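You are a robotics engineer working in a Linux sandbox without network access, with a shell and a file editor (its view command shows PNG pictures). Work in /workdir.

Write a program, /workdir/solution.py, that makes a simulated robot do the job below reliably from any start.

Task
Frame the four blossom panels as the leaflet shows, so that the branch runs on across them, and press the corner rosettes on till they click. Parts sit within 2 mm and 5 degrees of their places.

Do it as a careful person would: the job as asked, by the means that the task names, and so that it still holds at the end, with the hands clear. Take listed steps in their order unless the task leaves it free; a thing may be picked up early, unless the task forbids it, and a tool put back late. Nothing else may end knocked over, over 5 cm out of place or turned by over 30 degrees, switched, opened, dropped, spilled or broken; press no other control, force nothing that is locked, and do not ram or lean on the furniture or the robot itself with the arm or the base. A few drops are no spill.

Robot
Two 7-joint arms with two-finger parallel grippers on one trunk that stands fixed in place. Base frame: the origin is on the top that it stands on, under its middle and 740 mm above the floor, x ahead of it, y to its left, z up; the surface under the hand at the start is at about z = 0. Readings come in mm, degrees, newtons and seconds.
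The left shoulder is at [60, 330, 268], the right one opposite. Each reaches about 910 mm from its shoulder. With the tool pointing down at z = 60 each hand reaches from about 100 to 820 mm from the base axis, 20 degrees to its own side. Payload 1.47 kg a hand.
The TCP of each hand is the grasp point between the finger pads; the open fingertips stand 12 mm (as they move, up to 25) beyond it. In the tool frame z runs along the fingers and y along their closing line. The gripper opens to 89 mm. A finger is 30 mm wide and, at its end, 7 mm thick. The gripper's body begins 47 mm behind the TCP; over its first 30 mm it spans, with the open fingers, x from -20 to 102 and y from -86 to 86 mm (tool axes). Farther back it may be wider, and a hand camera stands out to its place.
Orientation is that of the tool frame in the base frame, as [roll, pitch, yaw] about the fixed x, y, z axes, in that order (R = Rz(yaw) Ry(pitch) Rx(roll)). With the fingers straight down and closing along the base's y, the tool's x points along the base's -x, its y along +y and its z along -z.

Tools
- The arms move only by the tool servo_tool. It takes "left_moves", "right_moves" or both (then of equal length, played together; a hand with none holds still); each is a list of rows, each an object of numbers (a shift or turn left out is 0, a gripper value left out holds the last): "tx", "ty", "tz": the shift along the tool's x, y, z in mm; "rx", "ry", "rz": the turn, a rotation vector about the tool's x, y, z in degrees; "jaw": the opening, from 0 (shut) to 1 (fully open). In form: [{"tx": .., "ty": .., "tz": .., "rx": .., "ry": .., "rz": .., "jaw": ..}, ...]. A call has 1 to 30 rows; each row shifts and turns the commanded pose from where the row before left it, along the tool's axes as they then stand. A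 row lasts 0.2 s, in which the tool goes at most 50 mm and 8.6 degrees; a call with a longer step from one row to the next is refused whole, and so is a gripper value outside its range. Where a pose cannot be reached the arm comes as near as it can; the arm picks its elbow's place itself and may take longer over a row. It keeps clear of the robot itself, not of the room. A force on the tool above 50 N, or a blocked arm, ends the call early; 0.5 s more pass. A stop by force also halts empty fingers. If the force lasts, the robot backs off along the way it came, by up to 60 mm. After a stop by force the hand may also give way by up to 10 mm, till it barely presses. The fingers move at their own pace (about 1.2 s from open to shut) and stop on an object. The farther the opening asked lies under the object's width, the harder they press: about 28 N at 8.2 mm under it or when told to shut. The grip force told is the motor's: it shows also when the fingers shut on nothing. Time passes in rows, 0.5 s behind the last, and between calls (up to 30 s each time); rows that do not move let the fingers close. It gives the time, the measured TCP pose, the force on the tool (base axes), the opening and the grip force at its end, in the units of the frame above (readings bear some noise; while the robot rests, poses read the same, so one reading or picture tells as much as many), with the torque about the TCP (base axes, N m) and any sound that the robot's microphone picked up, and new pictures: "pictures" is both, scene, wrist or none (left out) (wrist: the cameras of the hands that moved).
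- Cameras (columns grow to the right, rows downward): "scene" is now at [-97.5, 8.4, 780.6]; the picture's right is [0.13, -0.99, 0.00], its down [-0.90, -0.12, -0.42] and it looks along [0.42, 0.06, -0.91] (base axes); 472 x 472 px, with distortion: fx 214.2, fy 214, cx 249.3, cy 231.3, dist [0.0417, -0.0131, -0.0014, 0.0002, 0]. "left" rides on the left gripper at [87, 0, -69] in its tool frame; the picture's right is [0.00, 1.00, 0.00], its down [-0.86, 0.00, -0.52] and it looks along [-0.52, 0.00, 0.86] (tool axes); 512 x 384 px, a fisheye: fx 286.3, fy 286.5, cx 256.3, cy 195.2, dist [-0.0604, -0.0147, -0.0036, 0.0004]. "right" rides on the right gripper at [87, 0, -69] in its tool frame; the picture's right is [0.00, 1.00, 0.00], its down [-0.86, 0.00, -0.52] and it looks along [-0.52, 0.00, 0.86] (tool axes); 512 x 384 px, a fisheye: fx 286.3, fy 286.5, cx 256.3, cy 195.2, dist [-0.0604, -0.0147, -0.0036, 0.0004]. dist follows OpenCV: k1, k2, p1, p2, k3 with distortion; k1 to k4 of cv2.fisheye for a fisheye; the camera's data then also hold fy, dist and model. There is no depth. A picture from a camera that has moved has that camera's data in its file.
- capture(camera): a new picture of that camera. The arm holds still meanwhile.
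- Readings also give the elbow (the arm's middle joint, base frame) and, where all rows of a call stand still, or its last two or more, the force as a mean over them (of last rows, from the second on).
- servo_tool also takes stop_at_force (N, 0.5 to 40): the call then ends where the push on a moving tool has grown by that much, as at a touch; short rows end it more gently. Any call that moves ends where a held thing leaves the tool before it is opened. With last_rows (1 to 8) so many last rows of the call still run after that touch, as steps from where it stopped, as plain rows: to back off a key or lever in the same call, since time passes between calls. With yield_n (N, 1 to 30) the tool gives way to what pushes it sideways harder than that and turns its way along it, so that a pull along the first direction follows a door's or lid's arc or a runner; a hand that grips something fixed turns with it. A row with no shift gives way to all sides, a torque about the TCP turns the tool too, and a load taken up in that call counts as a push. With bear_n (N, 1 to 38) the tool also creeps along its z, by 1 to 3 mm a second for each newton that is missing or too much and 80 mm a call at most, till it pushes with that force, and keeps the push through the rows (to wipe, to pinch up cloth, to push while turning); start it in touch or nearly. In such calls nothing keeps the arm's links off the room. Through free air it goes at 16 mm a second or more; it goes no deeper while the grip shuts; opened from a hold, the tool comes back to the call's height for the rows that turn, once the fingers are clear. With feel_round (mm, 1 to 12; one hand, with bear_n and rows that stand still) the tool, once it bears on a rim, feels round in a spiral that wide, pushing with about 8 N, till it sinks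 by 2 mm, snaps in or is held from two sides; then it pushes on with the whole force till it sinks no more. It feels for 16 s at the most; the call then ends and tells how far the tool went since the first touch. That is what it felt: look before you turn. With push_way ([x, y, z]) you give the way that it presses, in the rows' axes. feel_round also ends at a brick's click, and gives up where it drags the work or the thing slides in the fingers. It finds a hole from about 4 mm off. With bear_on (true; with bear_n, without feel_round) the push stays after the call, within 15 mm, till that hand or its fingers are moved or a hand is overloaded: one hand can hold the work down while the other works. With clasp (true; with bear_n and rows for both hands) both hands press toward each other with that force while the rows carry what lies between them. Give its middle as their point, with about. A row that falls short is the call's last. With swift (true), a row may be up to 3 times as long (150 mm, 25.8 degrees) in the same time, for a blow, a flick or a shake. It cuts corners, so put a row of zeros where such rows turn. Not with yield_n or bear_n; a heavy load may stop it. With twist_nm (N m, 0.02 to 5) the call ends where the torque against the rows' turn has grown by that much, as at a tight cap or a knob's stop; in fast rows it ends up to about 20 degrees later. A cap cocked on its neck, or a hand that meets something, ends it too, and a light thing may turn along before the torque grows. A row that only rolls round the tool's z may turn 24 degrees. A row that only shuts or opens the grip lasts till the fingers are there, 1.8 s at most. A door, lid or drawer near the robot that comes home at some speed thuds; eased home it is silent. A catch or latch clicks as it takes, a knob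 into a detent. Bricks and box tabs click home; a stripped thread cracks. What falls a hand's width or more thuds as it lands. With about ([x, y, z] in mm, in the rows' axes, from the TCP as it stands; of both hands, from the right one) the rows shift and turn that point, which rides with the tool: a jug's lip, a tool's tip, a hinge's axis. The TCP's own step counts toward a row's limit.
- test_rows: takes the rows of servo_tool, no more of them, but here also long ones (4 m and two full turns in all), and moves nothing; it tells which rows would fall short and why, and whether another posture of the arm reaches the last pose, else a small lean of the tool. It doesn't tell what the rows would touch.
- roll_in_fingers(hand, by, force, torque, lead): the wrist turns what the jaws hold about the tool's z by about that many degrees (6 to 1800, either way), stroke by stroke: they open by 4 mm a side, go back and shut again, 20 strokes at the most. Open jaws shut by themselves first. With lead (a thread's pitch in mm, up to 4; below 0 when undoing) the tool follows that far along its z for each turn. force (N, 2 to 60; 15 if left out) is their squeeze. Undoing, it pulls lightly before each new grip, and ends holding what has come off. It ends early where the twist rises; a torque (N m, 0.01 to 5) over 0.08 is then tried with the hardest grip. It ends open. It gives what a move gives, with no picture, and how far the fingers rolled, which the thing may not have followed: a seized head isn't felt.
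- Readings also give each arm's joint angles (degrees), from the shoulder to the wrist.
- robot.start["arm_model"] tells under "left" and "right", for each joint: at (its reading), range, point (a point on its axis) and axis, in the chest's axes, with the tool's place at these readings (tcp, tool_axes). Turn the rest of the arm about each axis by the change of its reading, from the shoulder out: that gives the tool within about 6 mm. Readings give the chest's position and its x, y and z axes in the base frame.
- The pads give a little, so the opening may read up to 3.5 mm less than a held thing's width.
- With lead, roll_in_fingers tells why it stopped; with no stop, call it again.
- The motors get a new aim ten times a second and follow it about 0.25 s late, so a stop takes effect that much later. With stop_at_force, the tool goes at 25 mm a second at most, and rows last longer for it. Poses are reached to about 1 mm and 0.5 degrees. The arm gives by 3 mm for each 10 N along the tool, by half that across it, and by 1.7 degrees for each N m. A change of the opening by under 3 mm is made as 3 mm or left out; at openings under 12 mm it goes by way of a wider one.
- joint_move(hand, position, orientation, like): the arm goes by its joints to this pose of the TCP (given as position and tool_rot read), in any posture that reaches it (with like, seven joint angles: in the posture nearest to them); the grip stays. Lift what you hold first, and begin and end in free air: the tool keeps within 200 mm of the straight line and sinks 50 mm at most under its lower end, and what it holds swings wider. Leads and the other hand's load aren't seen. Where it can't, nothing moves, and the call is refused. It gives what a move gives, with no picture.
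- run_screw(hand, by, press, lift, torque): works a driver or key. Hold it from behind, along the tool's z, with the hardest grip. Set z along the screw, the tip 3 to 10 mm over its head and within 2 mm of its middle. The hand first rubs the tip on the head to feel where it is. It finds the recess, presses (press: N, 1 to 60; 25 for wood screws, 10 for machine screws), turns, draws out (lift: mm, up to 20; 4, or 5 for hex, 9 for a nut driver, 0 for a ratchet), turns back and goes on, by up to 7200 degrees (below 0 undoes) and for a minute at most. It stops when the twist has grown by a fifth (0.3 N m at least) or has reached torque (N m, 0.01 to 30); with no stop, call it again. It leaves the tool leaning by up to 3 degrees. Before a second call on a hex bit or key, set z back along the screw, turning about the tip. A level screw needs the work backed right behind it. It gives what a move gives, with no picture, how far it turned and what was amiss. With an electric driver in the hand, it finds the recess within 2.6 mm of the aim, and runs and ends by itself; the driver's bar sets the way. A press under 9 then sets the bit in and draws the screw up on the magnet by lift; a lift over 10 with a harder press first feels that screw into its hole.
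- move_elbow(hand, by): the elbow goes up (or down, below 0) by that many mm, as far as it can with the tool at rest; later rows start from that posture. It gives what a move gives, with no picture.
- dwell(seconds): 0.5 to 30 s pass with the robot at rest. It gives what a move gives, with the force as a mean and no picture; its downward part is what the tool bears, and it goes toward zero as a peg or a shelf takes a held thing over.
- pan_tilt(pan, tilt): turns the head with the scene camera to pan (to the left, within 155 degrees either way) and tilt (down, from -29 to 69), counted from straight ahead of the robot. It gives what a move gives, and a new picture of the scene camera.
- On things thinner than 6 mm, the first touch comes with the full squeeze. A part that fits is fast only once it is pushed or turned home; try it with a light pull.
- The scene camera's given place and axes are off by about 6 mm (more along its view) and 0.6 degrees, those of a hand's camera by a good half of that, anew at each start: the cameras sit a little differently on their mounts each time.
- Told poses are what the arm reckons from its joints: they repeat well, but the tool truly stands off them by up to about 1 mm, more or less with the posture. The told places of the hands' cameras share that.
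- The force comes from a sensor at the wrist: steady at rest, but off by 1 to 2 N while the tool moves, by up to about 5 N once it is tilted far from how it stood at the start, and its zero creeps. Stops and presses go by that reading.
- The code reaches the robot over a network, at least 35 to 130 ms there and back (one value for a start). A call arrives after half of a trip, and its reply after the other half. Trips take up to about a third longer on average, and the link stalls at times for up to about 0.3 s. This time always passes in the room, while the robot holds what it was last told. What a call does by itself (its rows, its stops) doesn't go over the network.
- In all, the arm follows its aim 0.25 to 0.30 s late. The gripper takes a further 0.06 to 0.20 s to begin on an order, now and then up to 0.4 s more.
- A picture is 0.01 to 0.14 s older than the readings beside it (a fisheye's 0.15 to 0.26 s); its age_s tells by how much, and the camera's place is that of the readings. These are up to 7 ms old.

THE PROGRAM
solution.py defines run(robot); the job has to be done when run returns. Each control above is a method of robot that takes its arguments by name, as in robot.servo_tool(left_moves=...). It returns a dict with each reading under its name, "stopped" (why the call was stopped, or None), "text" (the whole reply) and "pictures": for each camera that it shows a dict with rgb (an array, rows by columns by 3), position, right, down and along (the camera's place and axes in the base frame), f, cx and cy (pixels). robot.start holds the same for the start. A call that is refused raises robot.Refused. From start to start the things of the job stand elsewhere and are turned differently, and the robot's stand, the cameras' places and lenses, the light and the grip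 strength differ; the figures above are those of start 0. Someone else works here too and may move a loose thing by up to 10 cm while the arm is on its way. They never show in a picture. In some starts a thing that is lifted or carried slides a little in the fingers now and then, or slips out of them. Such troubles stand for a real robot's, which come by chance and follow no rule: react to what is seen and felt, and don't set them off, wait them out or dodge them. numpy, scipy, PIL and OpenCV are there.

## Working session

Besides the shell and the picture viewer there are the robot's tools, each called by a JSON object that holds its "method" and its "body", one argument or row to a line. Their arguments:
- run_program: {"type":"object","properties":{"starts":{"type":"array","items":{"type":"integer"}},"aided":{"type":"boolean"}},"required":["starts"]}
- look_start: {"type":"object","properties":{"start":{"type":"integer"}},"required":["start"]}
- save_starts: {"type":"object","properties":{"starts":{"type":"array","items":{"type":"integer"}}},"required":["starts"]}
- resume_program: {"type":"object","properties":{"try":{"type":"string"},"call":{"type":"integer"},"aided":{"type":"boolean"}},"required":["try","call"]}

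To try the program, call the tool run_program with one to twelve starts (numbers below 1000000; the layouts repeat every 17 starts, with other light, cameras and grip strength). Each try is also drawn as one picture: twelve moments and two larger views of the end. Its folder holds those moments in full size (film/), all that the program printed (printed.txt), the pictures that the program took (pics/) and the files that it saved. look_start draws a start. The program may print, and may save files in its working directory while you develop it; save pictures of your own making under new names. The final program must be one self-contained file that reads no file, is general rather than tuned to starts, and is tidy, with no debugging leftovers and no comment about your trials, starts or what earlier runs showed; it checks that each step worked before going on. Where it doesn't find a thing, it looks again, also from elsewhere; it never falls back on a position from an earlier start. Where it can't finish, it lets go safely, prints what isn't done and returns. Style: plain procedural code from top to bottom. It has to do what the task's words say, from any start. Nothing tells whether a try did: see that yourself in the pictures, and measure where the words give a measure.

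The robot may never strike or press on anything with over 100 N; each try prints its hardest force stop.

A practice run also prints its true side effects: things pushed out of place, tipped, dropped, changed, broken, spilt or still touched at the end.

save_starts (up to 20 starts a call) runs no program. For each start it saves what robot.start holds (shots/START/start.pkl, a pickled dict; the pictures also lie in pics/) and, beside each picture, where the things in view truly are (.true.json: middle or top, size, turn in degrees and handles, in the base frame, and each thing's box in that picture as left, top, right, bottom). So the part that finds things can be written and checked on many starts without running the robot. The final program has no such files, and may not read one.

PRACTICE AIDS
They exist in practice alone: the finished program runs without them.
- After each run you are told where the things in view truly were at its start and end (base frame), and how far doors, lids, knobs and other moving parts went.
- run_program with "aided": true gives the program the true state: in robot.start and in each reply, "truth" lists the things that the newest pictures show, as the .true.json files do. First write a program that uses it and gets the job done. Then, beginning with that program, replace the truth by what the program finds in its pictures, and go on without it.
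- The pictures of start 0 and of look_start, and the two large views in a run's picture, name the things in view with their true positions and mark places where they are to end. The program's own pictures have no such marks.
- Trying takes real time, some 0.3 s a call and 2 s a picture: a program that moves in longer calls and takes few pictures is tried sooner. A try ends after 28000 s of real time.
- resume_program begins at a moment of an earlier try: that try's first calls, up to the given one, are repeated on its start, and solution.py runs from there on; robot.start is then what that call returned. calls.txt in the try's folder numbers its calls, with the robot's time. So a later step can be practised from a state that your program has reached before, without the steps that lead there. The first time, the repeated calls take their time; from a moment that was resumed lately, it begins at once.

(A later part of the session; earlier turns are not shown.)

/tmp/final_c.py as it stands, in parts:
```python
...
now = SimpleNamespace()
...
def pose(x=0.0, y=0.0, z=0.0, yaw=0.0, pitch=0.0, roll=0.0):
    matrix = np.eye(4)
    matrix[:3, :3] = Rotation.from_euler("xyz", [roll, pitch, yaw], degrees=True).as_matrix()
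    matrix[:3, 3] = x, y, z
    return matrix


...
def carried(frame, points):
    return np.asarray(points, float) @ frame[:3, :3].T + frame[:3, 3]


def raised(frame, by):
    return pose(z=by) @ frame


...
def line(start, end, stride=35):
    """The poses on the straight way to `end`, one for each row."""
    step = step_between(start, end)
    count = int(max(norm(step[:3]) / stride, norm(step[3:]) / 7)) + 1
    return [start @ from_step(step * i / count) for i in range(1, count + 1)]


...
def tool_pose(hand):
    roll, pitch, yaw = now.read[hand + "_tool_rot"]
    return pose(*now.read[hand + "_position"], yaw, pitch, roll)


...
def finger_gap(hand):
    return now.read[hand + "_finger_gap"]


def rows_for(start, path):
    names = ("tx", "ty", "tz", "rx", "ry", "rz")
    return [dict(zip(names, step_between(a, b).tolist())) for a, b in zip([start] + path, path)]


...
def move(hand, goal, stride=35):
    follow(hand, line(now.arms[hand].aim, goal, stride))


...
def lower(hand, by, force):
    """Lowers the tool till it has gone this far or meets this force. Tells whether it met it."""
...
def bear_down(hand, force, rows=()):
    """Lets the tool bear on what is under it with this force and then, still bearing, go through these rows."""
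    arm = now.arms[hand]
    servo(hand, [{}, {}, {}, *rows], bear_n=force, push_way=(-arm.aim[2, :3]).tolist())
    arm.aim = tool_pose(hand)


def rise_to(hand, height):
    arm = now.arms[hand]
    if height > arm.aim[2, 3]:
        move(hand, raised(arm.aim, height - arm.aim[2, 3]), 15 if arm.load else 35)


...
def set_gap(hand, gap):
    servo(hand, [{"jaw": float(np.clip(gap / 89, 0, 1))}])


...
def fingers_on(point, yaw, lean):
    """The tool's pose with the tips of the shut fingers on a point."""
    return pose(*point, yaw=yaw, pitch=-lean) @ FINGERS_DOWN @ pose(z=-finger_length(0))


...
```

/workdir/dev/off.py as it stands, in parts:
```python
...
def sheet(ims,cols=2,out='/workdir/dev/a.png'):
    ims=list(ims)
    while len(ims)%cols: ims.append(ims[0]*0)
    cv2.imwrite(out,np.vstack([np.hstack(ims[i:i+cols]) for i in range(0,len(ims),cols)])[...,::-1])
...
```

```bash
cd /workdir && ls runs/073_start260/pics | grep png | tr '\n' ' ' | cut -c1-3000; echo; cat src/c_fit.py
```

```text
000_left.png 000_right.png 000_scene.png 012_left.png 015_left.png 020_left.png 024_left.png 029_left.png 038_right.png 041_right.png 046_right.png 049_right.png 054_right.png 064_right.png 068_right.png 073_right.png 086_left.png 090_left.png 094_left.png 1006_right.png 1010_right.png 1012_right.png 1015_right.png 1017_right.png 1020_right.png 1022_right.png 1025_right.png 1027_right.png 1030_right.png 1032_right.png 1035_right.png 1039_right.png 105_left.png 1082_left.png 1089_left.png 1096_left.png 1099_left.png 1101_left.png 1104_left.png 1108_left.png 112_left.png 1132_right.png 1139_right.png 1143_right.png 1145_right.png 1152_right.png 1156_right.png 116_left.png 121_left.png 125_left.png 130_left.png 139_right.png 143_right.png 147_right.png 152_right.png 155_right.png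 167_right.png 174_right.png 186_right.png 189_right.png 192_right.png 203_left.png 207_left.png 211_left.png 217_left.png 221_left.png 224_left.png 229_left.png 232_left.png 240_right.png 243_right.png 246_right.png 250_right.png 253_right.png 264_right.png 272_right.png 276_right.png 278_right.png 280_right.png 283_right.png 286_right.png 296_right.png 303_right.png 307_right.png 310_right.png 313_right.png 316_right.png 327_right.png 335_right.png 339_right.png 341_right.png 344_right.png 347_right.png 357_right.png 364_right.png 375_right.png 378_right.png 382_right.png 394_left.png 397_left.png 400_left.png 428_left.png 431_left.png 434_left.png 445_right.png 448_right.png 452_right.png 458_right.png 461_right.png 465_right.png 468_right.png 472_right.png 480_left.png 484_left.png 488_left.png 491_left.png 495_left.png 505_left.png 513_left.png 517_left.png 519_left.png 525_left.png 527_left.png 530_left.png 532_left.png 535_left.png 538_left.png 546_left.png 554_left.png 558_left.png 560_left.png 564_left.png 567_left.png 576_left.png 584_left.png 588_left.png 590_left.png 597_left.png 600_left.png 608_left.png 615_left.png 620_left.png 622_left.png 630_left.png 633_left.png 642_left.png 649_left.png 653_left.png 655_left.png 657_left.png 663_left.png 666_left.png 676_left.png 683_left.png 686_left.png 688_left.png 691_left.png 695_left.png 724_left.png 744_left.png 751_left.png 762_left.png 765_left.png 768_left.png 780_right.png 783_right.png 787_right.png 816_left.png 821_left.png 826_left.png 837_right.png 841_right.png 845_right.png 863_left.png 867_left.png 871_left.png 881_right.png 884_right.png 888_right.png 917_right.png 920_right.png 923_right.png 934_left.png 937_left.png 940_left.png 947_left.png 950_left.png 954_left.png 957_left.png 961_left.png 970_right.png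 973_right.png 977_right.png 980_right.png 984_right.png 991_right.png 998_right.png 



# ---------------------------------------------------------------- fitting outlines to pictures

# How far a pose may be from the guess: along x, y, z (mm) and about them (degrees).
ON_TABLE = np.array([10, 10, 0.7, 0.3, 0.2, 5])
GROUND = [(oblong(-3000, 3000, -3000, 3000), -100, -8)]
BOARD_NEARBY = np.array([4, 4, 0.3, 0.1, 0.1, 1.5])
# The tint of the board's dark grey against that of the table's green.
BOARD_TINT = (0.29, 0.16)


def edges_of(outline, low, high, upright=True):
    """Points on a prism's edges, each with the edge's direction and the normals of its two faces."""
    corners = np.c_[outline, np.zeros(len(outline))]
    sides = np.roll(corners, -1, 0) - corners
    up = np.array([0, 0, 1.0])
    normals = unit(np.cross(sides, up))
    edges = []
    for corner, side, normal, before in zip(corners, sides, normals, np.roll(normals, 1, 0)):
        count = int(np.clip(np.sqrt(norm(side)) * 2, 3, 28))
        for share in np.linspace(0, 1, count + 2)[1:-1]:
            edges += [(corner + share * side + z * up, unit(side), normal, face)
                      for z, face in ((low, -up), (high, up))]
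        if upright:
            edges += [(corner + z * up, up, normal, before) for z in np.linspace(low, high, 5)[1:-1]]
    return edges


EDGES = {kind: np.array([edge for shape in shapes for edge in edges_of(*shape)])
         for kind, shapes in PRISMS.items()}
EDGES["board"] = np.array(edges_of(oblong(-146, 146, -100, 100), 0, BOARD_TOP) + [
    edge for x in POCKET_X for edge in edges_of(
        oblong(x - POCKET[0] / 2, x + POCKET[0] / 2, -POCKET[1] / 2, POCKET[1] / 2)[::-1],
        POCKET_FLOOR, BOARD_TOP, upright=False)])


def thing(kind, frame, name=None):
    return SimpleNamespace(kind=kind, name=name or kind, pose=frame, seat=None,
                           astray=False, fallen=False, rest=(0, 0), misses=0)


def put_board(frame):
    """Notes where the board is, and with it what is seated on it."""
    now.board.pose = frame
    for part in now.parts:
        if part.seat is not None:
            part.pose = frame @ part.seat


def finger_solids(view):
    """The fingers and their linkage, as they stand in a picture."""
    inner, shapes = view.gap / 2 - 0.5, []
    for side in (-1, 1):
        shapes += [(oblong(-16, 16, side * inner, side * (inner + 9.5)), 0, finger_length(view.gap) + 1),
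                   (oblong(-17, 17, side * inner, side * (inner + 18)), -38, 8),
                   (oblong(-24, 24, side * inner, side * 95), -90, -22)]
    return solids_at(view.tool, shapes + [(oblong(-60, 38, -55, 55), -130, -48)])


def is_sunk(item):
    """A panel in its pocket shows by its bright top face alone; all else by its colour's outline."""
    return item.kind == "panel" and item.seat is not None


def visible_edges(view, item):
    """Which edge points of a thing lie on its outline in this view, with the table or board behind.

    Also gives these points, the edge's direction, the way outward and whether the table is behind."""
    eye = camera_of(view)[:3, 3]
    points = carried(item.pose, EDGES[item.kind][:, 0])
    along, one_face, other_face = np.moveaxis(EDGES[item.kind][:, 1:] @ item.pose[:3, :3].T, 1, 0)
    rays = points - eye
    chosen = other_face[:, 2] > 0.9 if is_sunk(item) else (rays * one_face).sum(1) * (rays * other_face).sum(1) < 0
    chosen &= project(view.lens, camera_of(view), points)[1]
    outward = unit(np.cross(along, rays))
    outward *= np.sign((outward * (one_face + other_face * (not is_sunk(item)))).sum(1))[:, None]
    groups = [solids_at(item.pose, PRISMS[item.kind]), solids_at(np.eye(4), GROUND),
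              solids_at(now.board.pose, PRISMS["board"]), solids_at(now.board.pose, PEGS),
              finger_solids(view), now.tall]
    groups += [solids_at(part.pose, PRISMS[part.kind]) for part in now.parts if part is not item]
    groups += [solids_at(part.pose, TRIM.get(part.name, [])) for part in now.parts]
    owner = np.repeat(np.arange(len(groups)), [len(group) for group in groups])
    probes = [unit(rays[chosen]) + aside * outward[chosen] for aside in (-0.008, 0.002, 0.012)]
    inside, *outside = (owner[ray_lengths(np.vstack(groups), eye, probe).argmin(1)] for probe in probes)
    backdrop = (0, 1) if item.kind == "board" else (0, 2) if is_sunk(item) else (1, 2)
    clear = (inside == 0) & np.isin(outside, backdrop).all(0)
    chosen[chosen] = clear
    return chosen, points[chosen], along[chosen], outward[chosen], outside[1][clear] == 1


def edge_marks(view, item, reach):
    """Looks across a thing's outline, `reach` pixels either way, for where its colour ends."""
    chosen, points, along, outward, on_green = visible_edges(view, item)
    pixels, ahead, beside = (project(view.lens, camera_of(view), points + d)[0] for d in (0, along, outward))
    tangent = unit(ahead - pixels)
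    normal = tangent[:, ::-1] * [1, -1]
    normal *= np.sign((normal * (beside - pixels)).sum(1))[:, None]
    steps = np.arange(-reach - 3.5, reach + 3.6, 0.25)
    at = pixels[:, None] + steps[:, None] * normal[:, None]
    profile = np.mean([sample(view.lens["rgb"], at + aside * tangent[:, None]) for aside in (-2, -1, 0, 1, 2)], axis=0)
    backdrop = now.arms[view.hand].table_tint + np.outer(~on_green, BOARD_TINT)
    shade = np.tanh(norm(tint_of(profile) - backdrop[:, None], axis=2) / 0.35)
    if is_sunk(item):
        shade = np.sqrt(profile) @ (0.1, 0.1, 0)
    elif item.kind in ("panel", "board"):
        shade[~on_green] = np.log(profile[~on_green] + 12) @ ((1, 0, -1) if item.kind == "panel" else (0, -1, 0))
    fall = -4 * gaussian_filter1d(shade, 3, axis=1, order=1, mode="nearest")
    peak = (fall * (1 - 0.4 * (steps / steps[-1]) ** 2))[:, 12:-12].argmax(1) + 12
    rows = np.arange(len(peak))
    found, middle = fall[rows, peak] > 0.05, peak

    # The edge lies where the colour is half way from that inside to that outside.
    for _ in range(2):
        centre = np.clip(np.round(middle).astype(int), 12, len(steps) - 13)
        window = profile[rows[:, None], centre[:, None] + np.arange(-12, 13)]
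        window -= window[:, -4:].mean(1, keepdims=True)
        contrast = window[:, :4].mean(1, keepdims=True)
        inside = np.clip((window * contrast).sum(2) / ((contrast ** 2).sum(2) + 1e-6), 0, 1)
        middle = np.clip(centre + 17 * (inside[:, 4:-4].mean(1) - 0.5), peak - 7, peak + 7)
    shift = steps[0] + middle / 4
    return SimpleNamespace(
        view=view, points=points, pixels=pixels + shift[:, None] * normal, normal=normal, shift=shift,
        found=found & (abs(shift) < reach), lengthwise=abs(EDGES[item.kind][chosen, 1, 0]) > 0.7)


def misfit(marks, camera, motion):
    """How many pixels the outline, moved by `motion`, is off the marks."""
    pixels = project(marks.view.lens, camera, carried(motion, marks.points))[0]
    return ((pixels - marks.pixels) * marks.normal).sum(1)[marks.found]


def best_step(residuals, guess, spread, scale):
    """The step with the least residuals, outliers aside, that stays near the guess."""
    step = np.zeros(len(spread))
    errors = residuals(step)
    slopes = np.transpose([(residuals(d) - errors) / 0.01 for d in 0.01 * np.eye(len(spread))])
    for factor in (4, 3, 2, 1.5, 1, 1, 1):
        weights = 1 / (1 + ((errors + slopes @ step) / (factor * scale)) ** 2)
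        normal = slopes.T * weights @ slopes + np.diag(spread ** -2.0)
        step = np.linalg.solve(normal, guess * spread ** -2.0 - slopes.T * weights @ errors)
    return step


def fit(item, views, spread, reach=8, axes=None):
    """Moves a thing, and what is seated on it, till its outline lies on the pictures' edges.

    The spread holds in the thing's own frame, or in `axes` if that is given. Returns the share of
    the outline that then lies on an edge, along the thing or across it, whichever is less."""
    if not views:
        return 0
    members = [item] + [part for part in now.parts if item is now.board and part.seat is not None]
    guess = item.pose if axes is None else axes
    pivot = inv(item.pose) @ guess
    for search in [reach] * 2 + [r for r in (8, 4) if r < reach] + [3, 2]:
        marks = [edge_marks(view, member, search) for view in views for member in members]
        frame = item.pose @ pivot

        def residuals(step):
            motion = frame @ from_step(step) @ inv(frame)
            return np.concatenate([misfit(m, camera_of(m.view), motion) for m in marks])

        step = best_step(residuals, step_between(frame, guess), spread, 0.2 + search / 8)
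        item.pose = frame @ from_step(step) @ inv(pivot)
        if item is now.board:
            put_board(item.pose)
    marks = [edge_marks(view, member, 3) for view in views for member in members]
    good = np.concatenate([m.found & (abs(m.shift) < 2) for m in marks])
    lengthwise = np.concatenate([m.lengthwise for m in marks])
    groups = [] if item.kind in ("rosette", "board") else [good[lengthwise], good[~lengthwise]]
    return min([good.sum() / max(len(good), 8)] + [group.mean() for group in groups if len(group) > 3])


def calibrate(views):
    """Finds how the cameras truly sit on the hands, from views of the board as it lies still."""
    spread = np.r_[ON_TABLE * [1, 1, 0.3, 0.1, 0.1, 1], np.tile([1.5, 1.5, 1.5, 0.3, 0.3, 0.3], 2)]
    level = pose(*now.board.pose[:2, 3], yaw=yaw_of(now.board.pose))
    for search in (8, 8, 4, 2, 2):
        marks = [edge_marks(view, now.board, search) for view in views]
        frames = [now.board.pose] + [now.arms[hand].mount for hand in HANDS]

        def stepped(step):
            return [frame @ from_step(part) for frame, part in zip(frames, step.reshape(3, 6))]

        def residuals(step):
            board, *mounts = stepped(step)
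            return np.concatenate([misfit(m, m.view.tool @ mounts[HANDS.index(m.view.hand)], board @ inv(frames[0]))
                                   for m in marks])

        guess = np.concatenate([step_between(*pair) for pair in zip(frames, (level, CAMERA_MOUNT, CAMERA_MOUNT))])
        now.board.pose, now.arms["left"].mount, now.arms["right"].mount = stepped(
            best_step(residuals, guess, spread, 0.4 + search / 8))


# ---------------------------------------------------------------- finding things on the table

CELL = 2.5


def table_maps(views):
    """The table from straight above: the cells' places and how gold and how green each one is."""
    x, y = np.meshgrid(*(np.arange(-size / 2 - 20, size / 2 + 20, CELL) for size in now.table_size))
    cells = carried(now.table, np.dstack([x, y, 0 * x + 10]))
    gold_sum, green_sum, total = 0, 0, 1e-6
    for view in views:
        eye = camera_of(view)[:3, 3]
        pixels, seen = project(view.lens, camera_of(view), cells)
        if now.leaflet is not None:
            seen[seen] = ray_lengths(now.leaflet, eye, cells[seen] - eye)[:, 0] > 1
        tint = cv2.remap(view.tint, pixels.astype(np.float32), None, cv2.INTER_LINEAR)
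        gold, green = colours(tint, now.arms[view.hand].table_tint)
        weight = seen * unit(eye - cells)[..., 2] ** 6
        gold_sum, green_sum = gold_sum + weight * gold, green_sum + weight * green
        total = total + weight * np.where(gold | green, 1, 0.1)
    return cells, np.float32((inside_edge(cells) > 0) * gold_sum / total), np.float32(green_sum / total)


def oblong_scores(image, kind, angles):
    """For each cell, how well a lone oblong of this kind matches the map there, and at which angle."""
    length, width = SIZE[kind]
    span = np.arange(-np.ceil((np.hypot(length, width) / 2 + 20) / CELL), 0)
    span = np.r_[span, 0, -span[::-1]] * CELL
    x, y = np.meshgrid(span, span)
    best, best_angle = np.full(image.shape, -9.0), np.zeros(image.shape)
    for angle in angles:
        cos, sin = np.cos(np.radians(angle)), np.sin(np.radians(angle))
        past_end, past_side = abs(x * cos + y * sin) - length / 2, abs(y * cos - x * sin) - width / 2
        inside = (past_end < 0) & (past_side < 0)
        rim = inside & (np.maximum(past_end, past_side) > -12)
        ends = (past_side < 0) & (abs(past_end - 7) < 5)
        sides = (past_end < 0) & (abs(past_side - 7) < 5)
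        kernel = (inside / inside.sum() + rim / rim.sum() - ends / ends.sum() - sides / sides.sum()) / 2
        score = cv2.filter2D(image, -1, np.float32(kernel), borderType=cv2.BORDER_REPLICATE)
        best_angle[score > best] = angle
        best = np.maximum(best, score)
    return best, best_angle


def covered(cells, item, margin):
    """Which cells lie under a thing or within a margin of it."""
    local = carried(inv(item.pose), cells)[..., :2]
    return (abs(local) < np.array(SIZE[item.kind]) / 2 + margin).all(-1)


def find_oblongs(cells, image, kind, angles, count, least):
    """The best matches for a kind of thing in a map, best first."""
    score, angle = oblong_scores(image, kind, angles)
    found = []
    while len(found) < count and score.max() > least:
        at = np.unravel_index(score.argmax(), score.shape)
        found.append(thing(kind, pose(*cells[at][:2], yaw=yaw_of(now.table) + angle[at])))
        score[covered(cells, found[-1], SIZE[kind][1] / 2 - 2)] = -9
    return found


def blossom_matches(panel, views):
    """How like each of the leaflet's panels this one looks: {(name, turn): correlation}."""
    spots = np.array([(x, y, 17) for x in range(-68, 69, 2) for y in range(-20, 21, 2)], float)
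    points, matches = carried(panel.pose, spots), dict.fromkeys(product(BLOSSOMS, (0, 180)), 0.0)
    for view in views:
        eye = camera_of(view)[:3, 3]
        pixels, seen = project(view.lens, camera_of(view), points)
        seen &= ray_lengths(np.vstack([finger_solids(view), now.tall]), eye, points - eye).min(1) > 1
        seen &= sample(view.lens["rgb"], pixels)[:, 1] < GLARE
        if seen.mean() < 0.3:
            continue
        blueness = sample(view.tint, pixels[seen])[:, 1]
        for name, turn in matches:
            middles = np.cos(np.radians(turn)) * np.array(BLOSSOMS[name])
            petals = norm(spots[seen, None, :2] - middles, axis=2).min(1) < 10
            matches[name, turn] += unit(petals - petals.mean()) @ unit(blueness - blueness.mean()) / len(views)
    return matches


def name_panel(panel, views):
    """Names a panel by its blossoms and turns its frame the way the leaflet has it."""
    matches = blossom_matches(panel, views)
    done = [other.name for other in seated("panel")]
    name, turn = max((match for match in matches if match[0] not in done), key=matches.get)
    if panel.name not in BLOSSOMS or matches[name, turn] > 0.35:
        panel.name, panel.pose = name, panel.pose @ pose(yaw=turn)


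def views_of(item, views, count):
    """The views that show a thing best."""
    middle = item.pose[:3, 3]

    def merit(view):
        return visible_edges(view, item)[0].sum() / norm(camera_of(view)[:3, 3] - middle) ** 2

    near = [view for view in views if project(view.lens, camera_of(view), middle)[1]]
    return sorted(near, key=merit, reverse=True)[:count]


def fit_loose(part, views, reach):
    """Fits a part that lies on the table; for a rosette it tries several turns of its corners."""
    if part.kind != "rosette":
        return fit(part, views, ON_TABLE, reach)
    results, guess = [], part.pose
    for turn in (0, 15, -15):
        part.pose = guess @ pose(yaw=turn)
        quality = fit(part, views, ON_TABLE * [1, 1, 1, 1, 1, 10], reach)
        shifts = np.concatenate([edge_marks(view, part, 2).shift for view in views])
        results.append((np.sum(np.exp(-(shifts / 0.7) ** 2)) / max(len(shifts), 8), quality, part.pose))
    _, quality, found = max(results, key=lambda result: result[0])
    part.pose = found @ pose(yaw=45 * round(wrapped(yaw_of(guess) - yaw_of(found)) / 45))
    return quality


def find_board(views):
    """Finds the board and the leaflet."""
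    cells, _, green = table_maps(views)
    boards = find_oblongs(cells, 1 - green, "board", range(0, 180, 2), 1, 0.4)
    if not boards:
        raise Trouble("the board is not to be seen")
    if now.leaflet is None:
        green[covered(cells, boards[0], 8)] = 1
        leaflets = find_oblongs(cells, 1 - green, "leaflet", range(-30, 31), 1, 0.25)
        if not leaflets:
            raise Trouble("the leaflet is not to be seen")
        now.leaflet = leaflet_solid(leaflets[0].pose)
        now.tall = np.vstack([now.tall, now.leaflet])
    upward = now.table[:3, 1] if now.board is None else now.board.pose[:3, 1]
    now.board = boards[0]
    now.parts = [part for part in now.parts if part.seat is not None]
    put_board(now.board.pose @ pose(yaw=180 * (now.board.pose[:3, 1] @ upward < 0)))
    fit(now.board, views_of(now.board, views, 3), ON_TABLE)


def find_parts(views):
    """Lists the parts that lie flat on the table."""
    cells, gold, _ = table_maps(views)
    gold[covered(cells, now.board, 4)] = 0
    for kind in ("long", "panel", "short", "rosette"):
        for part in now.parts:
            gold[covered(cells, part, 4)] = 0
        missing = COUNT[kind] - len(seated(kind))
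        if missing:
            now.parts += find_oblongs(cells, gold, kind, [0] if kind == "rosette" else range(0, 180, 2), missing, 0.45)
    for part in loose_parts():
        best = views_of(part, views, 3)
        if not best or fit_loose(part, best[:2], 6) < 0.4:
            now.parts = [other for other in now.parts if other is not part]
        elif part.kind == "panel":
            name_panel(part, best)


def loose_parts():
    return [part for part in now.parts if part.seat is None]


def strays():
    """The parts that were taken up and are not known to lie in their seats or flat on the table."""
    return [part for part in now.parts if part.astray]


def seated(kind):
    return [part for part in now.parts if part.kind == kind and part.seat is not None]
```

```bash
cd /workdir && python3 -c "
from PIL import Image, ImageDraw
names='608_left 615_left 620_left 622_left 630_left 633_left 642_left 649_left 653_left 655_left 657_left 663_left 666_left 676_left 683_left 686_left 688_left 691_left 695_left 724_left'.split()
W,H=384,288
s=Image.new('RGB',(W*5,H*4))
for i,n in enumerate(names):
    im=Image.open(f'runs/073_start260/pics/{n}.png').convert('RGB').resize((W,H)); ImageDraw.Draw(im).text((4,4),n,fill='yellow'); s.paste(im,(W*(i%5),H*(i//5)))
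s.save('/tmp/sheet.png')"
```

```text
(no output)
```

View /tmp/sheet.png

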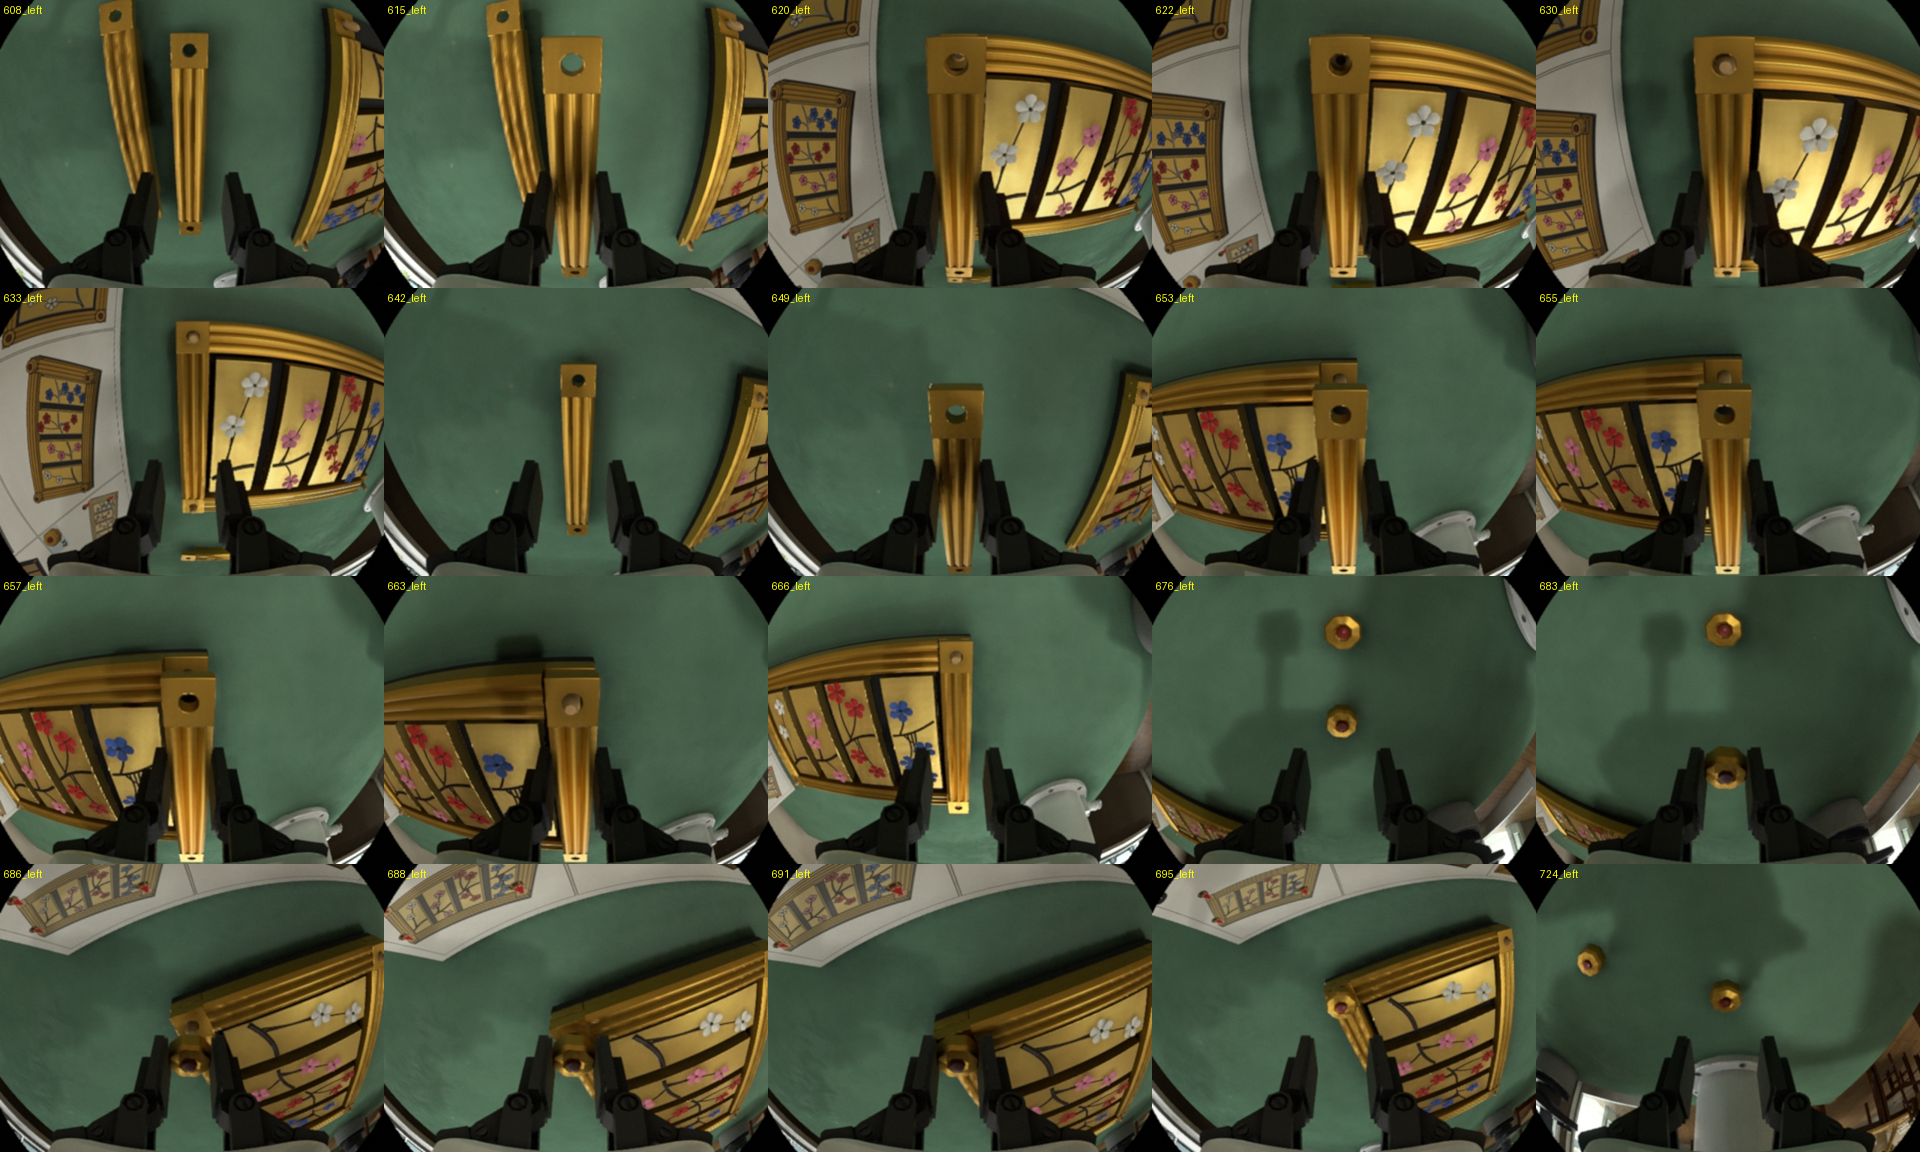

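```bash
cd /workdir && cat > dev/press6.py <<'EOF'


def run(robot):
    now.robot, now.read = robot, robot.start
    hand = "right"
    now.arms = {hand: SimpleNamespace(aim=tool_pose(hand), load=None, parked=False)}
    first = tool_pose(hand)
    def say(what):
        F, gap, at, heard = now.read[hand + "_ft_force"], finger_gap(hand), now.read[hand + "_position"], now.read.get("heard")
        r = robot.capture(camera=hand)
        print(what, heard, F, at, [(t["centre"], t["tilt"], t["foot_top_z"]) for t in r.get("truth", []) if ("short" in t["name"] and t["centre"][0] < 300) or "board" in t["name"]])
    rise_to(hand, first[2, 3] + 40)
    move(hand, pose(20, -80, 0) @ now.arms[hand].aim)
    lower(hand, 75, 5)
    set_gap(hand, 40)
    rise_to(hand, 120)
    set_gap(hand, 0)
    board = pose(365, 199, 0, 4.6)
    tool = fingers_on(carried(board, (-134, 0, 32)), 94.6, 0)
    move(hand, raised(tool, 40))
    move(hand, raised(tool, 12))
    for force in FORCES:
        lower(hand, 14, force); say(force)
    for shift in SHIFTS:
        here = now.arms[hand].aim
        bear_down(hand, 10, rows_for(here, line(here, pose(*(board[:3, :3] @ shift)) @ here, 1))); say(shift)
    rise_to(hand, 120); say("up")
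EOF
(cat /tmp/final_c.py dev/press6.py; echo "FORCES=(6,12,20,30); SHIFTS=[(-2,0,0),(0,2,0),(0,-2,0)]") > solution.py
```

```text
(no output)
```

{"method": "resume_program", "body": {
  "try": "073_start260",
  "call": 973,
  "aided": true
}}

```text
start 260: the program ran to its end; ended at 1567 s after 24 calls; force stops 0; side effects: none; picture: runs/076_start260/film.png
truly, at the start (base frame, mm): frame back board middle [365.0, 200.0, 20.0], turned -175.0 degrees; white blossom panel middle [615.0, -208.0, 9.0], turned 96.0 degrees; pink blossom panel middle [285.0, -39.0, 9.0], turned -160.0 degrees; red blossom panel middle [534.0, -98.0, 9.0], turned 94.0 degrees; blue blossom panel middle [487.0, -381.0, 9.0], turned 95.0 degrees; long gilt moulding middle [406.0, 528.0, 10.0], turned -6.0 degrees; short gilt moulding middle [366.0, 425.0, 10.0], turned -2.0 degrees; long gilt moulding middle [356.0, 360.0, 10.0], turned -2.0 degrees; short gilt moulding middle [397.0, 469.0, 10.0], turned 0.0 degrees; corner rosette middle [203.0, -300.0, 8.0], turned 91.0 degrees; corner rosette middle [340.0, -227.0, 8.0], turned 11.0 degrees; corner rosette middle [207.0, -119.0, 8.0], turned 35.0 degrees; corner rosette middle [229.0, -186.0, 8.0], turned 45.0 degrees; leaflet middle [666.0, 169.0, 133.0], turned -90.0 degrees
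truly, at the end (base frame, mm): frame back board middle [364.0, 199.0, 20.0], turned -175.0 degrees; white blossom panel middle [457.0, 207.0, 18.0], turned -175.0 degrees; pink blossom panel middle [395.0, 202.0, 18.0], turned -175.0 degrees; red blossom panel middle [334.0, 196.0, 18.0], turned -175.0 degrees; blue blossom panel middle [272.0, 194.0, 18.0], turned -175.0 degrees; long gilt moulding middle [358.0, 286.0, 22.0], turned 5.0 degrees; short gilt moulding middle [498.0, 210.0, 22.0], turned -85.0 degrees; long gilt moulding middle [372.0, 111.0, 22.0], turned 5.0 degrees; short gilt moulding middle [231.0, 188.0, 28.0], turned -85.0 degrees; corner rosette middle [491.0, 298.0, 40.0], turned 93.0 degrees; leaflet middle [666.0, 169.0, 133.0], turned -90.0 degrees
6 None [0.0, -0.5, 1.2] [230.7, 190.0, 62.5] [([364.0, 199.0, 20.0], 0, [0.0, 40.0]), ([231.0, 188.0, 28.0], 3, [12.0, 43.0])]
12 None [-0.2, -0.6, 1.4] [230.8, 189.9, 62.5] [([364.0, 199.0, 20.0], 0, [0.0, 40.0]), ([231.0, 188.0, 28.0], 3, [12.0, 43.0])]
20 None [0.1, -0.6, 1.4] [230.9, 190.3, 62.5] [([364.0, 199.0, 20.0], 0, [0.0, 40.0]), ([231.0, 188.0, 27.0], 3, [12.0, 43.0])]
30 None [-0.1, -1.0, 2.3] [231.0, 190.5, 62.5] [([364.0, 199.0, 20.0], 0, [0.0, 40.0]), ([231.0, 188.0, 27.0], 3, [12.0, 43.0])]
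(-2, 0, 0) None [0.2, -3.2, 10.0] [231.0, 190.5, 62.4] [([364.0, 199.0, 20.0], 0, [0.0, 40.0]), ([231.0, 188.0, 27.0], 3, [12.0, 43.0])]
(0, 2, 0) None [-0.1, -5.5, 10.9] [231.2, 191.2, 62.3] [([364.0, 199.0, 20.0], 0, [0.0, 40.0]), ([231.0, 188.0, 27.0], 3, [12.0, 43.0])]
(0, -2, 0) None [0.2, -3.3, 9.9] [231.2, 191.1, 62.3] [([364.0, 199.0, 20.0], 0, [0.0, 40.0]), ([231.0, 188.0, 27.0], 3, [12.0, 43.0])]
up None [0.2, -0.1, 0.5] [228.3, 190.3, 115.0] [([364.0, 199.0, 20.0], 0, [0.0, 40.0]), ([231.0, 188.0, 28.0], 3, [12.0, 43.0])]
```

```bash
cd /workdir && (cat /tmp/final_c.py dev/press6.py; echo "FORCES=(6,); SHIFTS=[(-4,0,0),(-2,0,0),(-2,0,0),(-2,0,0)]") > solution.py
```

```text
(no output)
```

{"method": "resume_program", "body": {
  "try": "073_start260",
  "call": 973,
  "aided": true
}}

```text
start 260: the program ran to its end; ended at 1562 s after 20 calls; force stops 0; side effects: none; picture: runs/077_start260/film.png
truly, at the start (base frame, mm): frame back board middle [365.0, 200.0, 20.0], turned -175.0 degrees; white blossom panel middle [615.0, -208.0, 9.0], turned 96.0 degrees; pink blossom panel middle [285.0, -39.0, 9.0], turned -160.0 degrees; red blossom panel middle [534.0, -98.0, 9.0], turned 94.0 degrees; blue blossom panel middle [487.0, -381.0, 9.0], turned 95.0 degrees; long gilt moulding middle [406.0, 528.0, 10.0], turned -6.0 degrees; short gilt moulding middle [366.0, 425.0, 10.0], turned -2.0 degrees; long gilt moulding middle [356.0, 360.0, 10.0], turned -2.0 degrees; short gilt moulding middle [397.0, 469.0, 10.0], turned 0.0 degrees; corner rosette middle [203.0, -300.0, 8.0], turned 91.0 degrees; corner rosette middle [340.0, -227.0, 8.0], turned 11.0 degrees; corner rosette middle [207.0, -119.0, 8.0], turned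 35.0 degrees; corner rosette middle [229.0, -186.0, 8.0], turned 45.0 degrees; leaflet middle [666.0, 169.0, 133.0], turned -90.0 degrees
truly, at the end (base frame, mm): frame back board middle [364.0, 199.0, 20.0], turned -175.0 degrees; white blossom panel middle [457.0, 207.0, 18.0], turned -175.0 degrees; pink blossom panel middle [395.0, 202.0, 18.0], turned -175.0 degrees; red blossom panel middle [334.0, 196.0, 18.0], turned -175.0 degrees; blue blossom panel middle [272.0, 193.0, 18.0], turned -175.0 degrees; long gilt moulding middle [357.0, 286.0, 22.0], turned 5.0 degrees; short gilt moulding middle [498.0, 210.0, 22.0], turned -85.0 degrees; long gilt moulding middle [372.0, 111.0, 22.0], turned 5.0 degrees; short gilt moulding middle [230.0, 188.0, 28.0], turned -85.0 degrees; corner rosette middle [491.0, 298.0, 40.0], turned 93.0 degrees; corner rosette middle [229.0, -186.0, 8.0], turned 45.0 degrees; leaflet middle [666.0, 169.0, 133.0], turned -90.0 degrees
6 None [0.3, -0.7, 1.2] [231.3, 189.5, 62.5] [([364.0, 199.0, 20.0], 0, [0.0, 40.0]), ([230.0, 188.0, 28.0], 3, [12.0, 43.0])]
(-4, 0, 0) None [3.3, -1.1, 8.1] [231.2, 189.7, 62.3] [([364.0, 199.0, 20.0], 0, [0.0, 40.0]), ([230.0, 188.0, 27.0], 3, [12.0, 43.0])]
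(-2, 0, 0) None [5.0, -0.5, 9.0] [230.9, 189.8, 62.4] [([364.0, 199.0, 20.0], 0, [0.0, 40.0]), ([230.0, 188.0, 27.0], 3, [12.0, 43.0])]
(-2, 0, 0) None [5.5, -0.2, 9.0] [229.6, 189.6, 62.3] [([364.0, 199.0, 20.0], 0, [0.0, 40.0]), ([230.0, 188.0, 27.0], 3, [12.0, 43.0])]
(-2, 0, 0) None [5.9, -1.4, 10.4] [227.6, 189.5, 62.2] [([364.0, 199.0, 20.0], 0, [0.0, 40.0]), ([230.0, 188.0, 27.0], 3, [12.0, 43.0])]
up None [0.0, -0.1, 0.2] [221.0, 188.5, 112.9] [([364.0, 199.0, 20.0], 0, [0.0, 40.0]), ([230.0, 188.0, 28.0], 3, [12.0, 43.0])]
```

```bash
cd /workdir && (cat /tmp/final_c.py dev/press6.py | sed 's/(-134, 0, 32)), 94.6, 0)/(-134, 55, 32)), 94.6, 0)/; s/move(hand, raised(tool, 12))$/move(hand, raised(tool, 16))/'; echo "FORCES=(6,20,30); SHIFTS=[(0,-5,0),(0,-5,0),(0,-5,0),(-5,-5,0)]") > solution.py
```

```text
(no output)
```

{"method": "resume_program", "body": {
  "try": "073_start260",
  "call": 973,
  "aided": true
}}

```text
start 260: the program ran to its end; ended at 1571 s after 24 calls; force stops 0; side effects: none; picture: runs/078_start260/film.png
truly, at the start (base frame, mm): frame back board middle [365.0, 200.0, 20.0], turned -175.0 degrees; white blossom panel middle [615.0, -208.0, 9.0], turned 96.0 degrees; pink blossom panel middle [285.0, -39.0, 9.0], turned -160.0 degrees; red blossom panel middle [534.0, -98.0, 9.0], turned 94.0 degrees; blue blossom panel middle [487.0, -381.0, 9.0], turned 95.0 degrees; long gilt moulding middle [406.0, 528.0, 10.0], turned -6.0 degrees; short gilt moulding middle [366.0, 425.0, 10.0], turned -2.0 degrees; long gilt moulding middle [356.0, 360.0, 10.0], turned -2.0 degrees; short gilt moulding middle [397.0, 469.0, 10.0], turned 0.0 degrees; corner rosette middle [203.0, -300.0, 8.0], turned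 91.0 degrees; corner rosette middle [340.0, -227.0, 8.0], turned 11.0 degrees; corner rosette middle [207.0, -119.0, 8.0], turned 35.0 degrees; corner rosette middle [229.0, -186.0, 8.0], turned 45.0 degrees; leaflet middle [666.0, 169.0, 133.0], turned -90.0 degrees
truly, at the end (base frame, mm): frame back board middle [364.0, 199.0, 20.0], turned -175.0 degrees; white blossom panel middle [457.0, 207.0, 18.0], turned -175.0 degrees; pink blossom panel middle [395.0, 202.0, 18.0], turned -175.0 degrees; red blossom panel middle [334.0, 196.0, 18.0], turned -175.0 degrees; blue blossom panel middle [272.0, 194.0, 18.0], turned -175.0 degrees; long gilt moulding middle [358.0, 286.0, 22.0], turned 5.0 degrees; short gilt moulding middle [498.0, 210.0, 22.0], turned -85.0 degrees; long gilt moulding middle [372.0, 111.0, 22.0], turned 5.0 degrees; short gilt moulding middle [231.0, 187.0, 22.0], turned -85.0 degrees; corner rosette middle [332.0, -69.0, 8.0], turned 151.0 degrees; corner rosette middle [259.0, 22.0, 8.0], turned 48.0 degrees; corner rosette middle [491.0, 298.0, 40.0], turned 93.0 degrees; corner rosette middle [229.0, -186.0, 8.0], turned 45.0 degrees; leaflet middle [666.0, 169.0, 133.0], turned -90.0 degrees
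6 None [0.4, -0.8, 1.5] [226.3, 244.2, 65.4] [([364.0, 199.0, 20.0], 0, [0.0, 40.0]), ([230.0, 188.0, 27.0], 3, [12.0, 43.0])]
20 None [0.3, -1.1, 1.8] [226.3, 244.5, 65.4] [([364.0, 199.0, 20.0], 0, [0.0, 40.0]), ([230.0, 188.0, 27.0], 3, [12.0, 43.0])]
30 None [-1.9, -15.3, 25.9] [226.4, 245.1, 65.0] [([364.0, 199.0, 20.0], 0, [0.0, 40.0]), ([230.0, 188.0, 28.0], 3, [13.0, 43.0])]
(0, -5, 0) None [-0.6, 3.0, 8.9] [226.7, 244.2, 65.2] [([364.0, 199.0, 20.0], 0, [0.0, 40.0]), ([231.0, 188.0, 27.0], 3, [12.0, 43.0])]
(0, -5, 0) None [0.0, 0.9, 3.7] [227.8, 235.1, 55.8] [([364.0, 199.0, 20.0], 0, [0.0, 40.0]), ([231.0, 188.0, 22.0], 0, [12.0, 32.0])]
(0, -5, 0) None [0.5, 4.8, 8.8] [227.5, 234.1, 55.9] [([364.0, 199.0, 20.0], 0, [0.0, 40.0]), ([231.0, 187.0, 22.0], 0, [12.0, 32.0])]
(-5, -5, 0) None [3.3, 4.3, 9.0] [225.5, 228.6, 55.9] [([364.0, 199.0, 20.0], 0, [0.0, 40.0]), ([231.0, 187.0, 22.0], 0, [12.0, 32.0])]
up None [0.5, -0.2, 0.5] [223.8, 224.4, 112.4] [([364.0, 199.0, 20.0], 0, [0.0, 40.0]), ([231.0, 187.0, 22.0], 0, [12.0, 32.0])]
```

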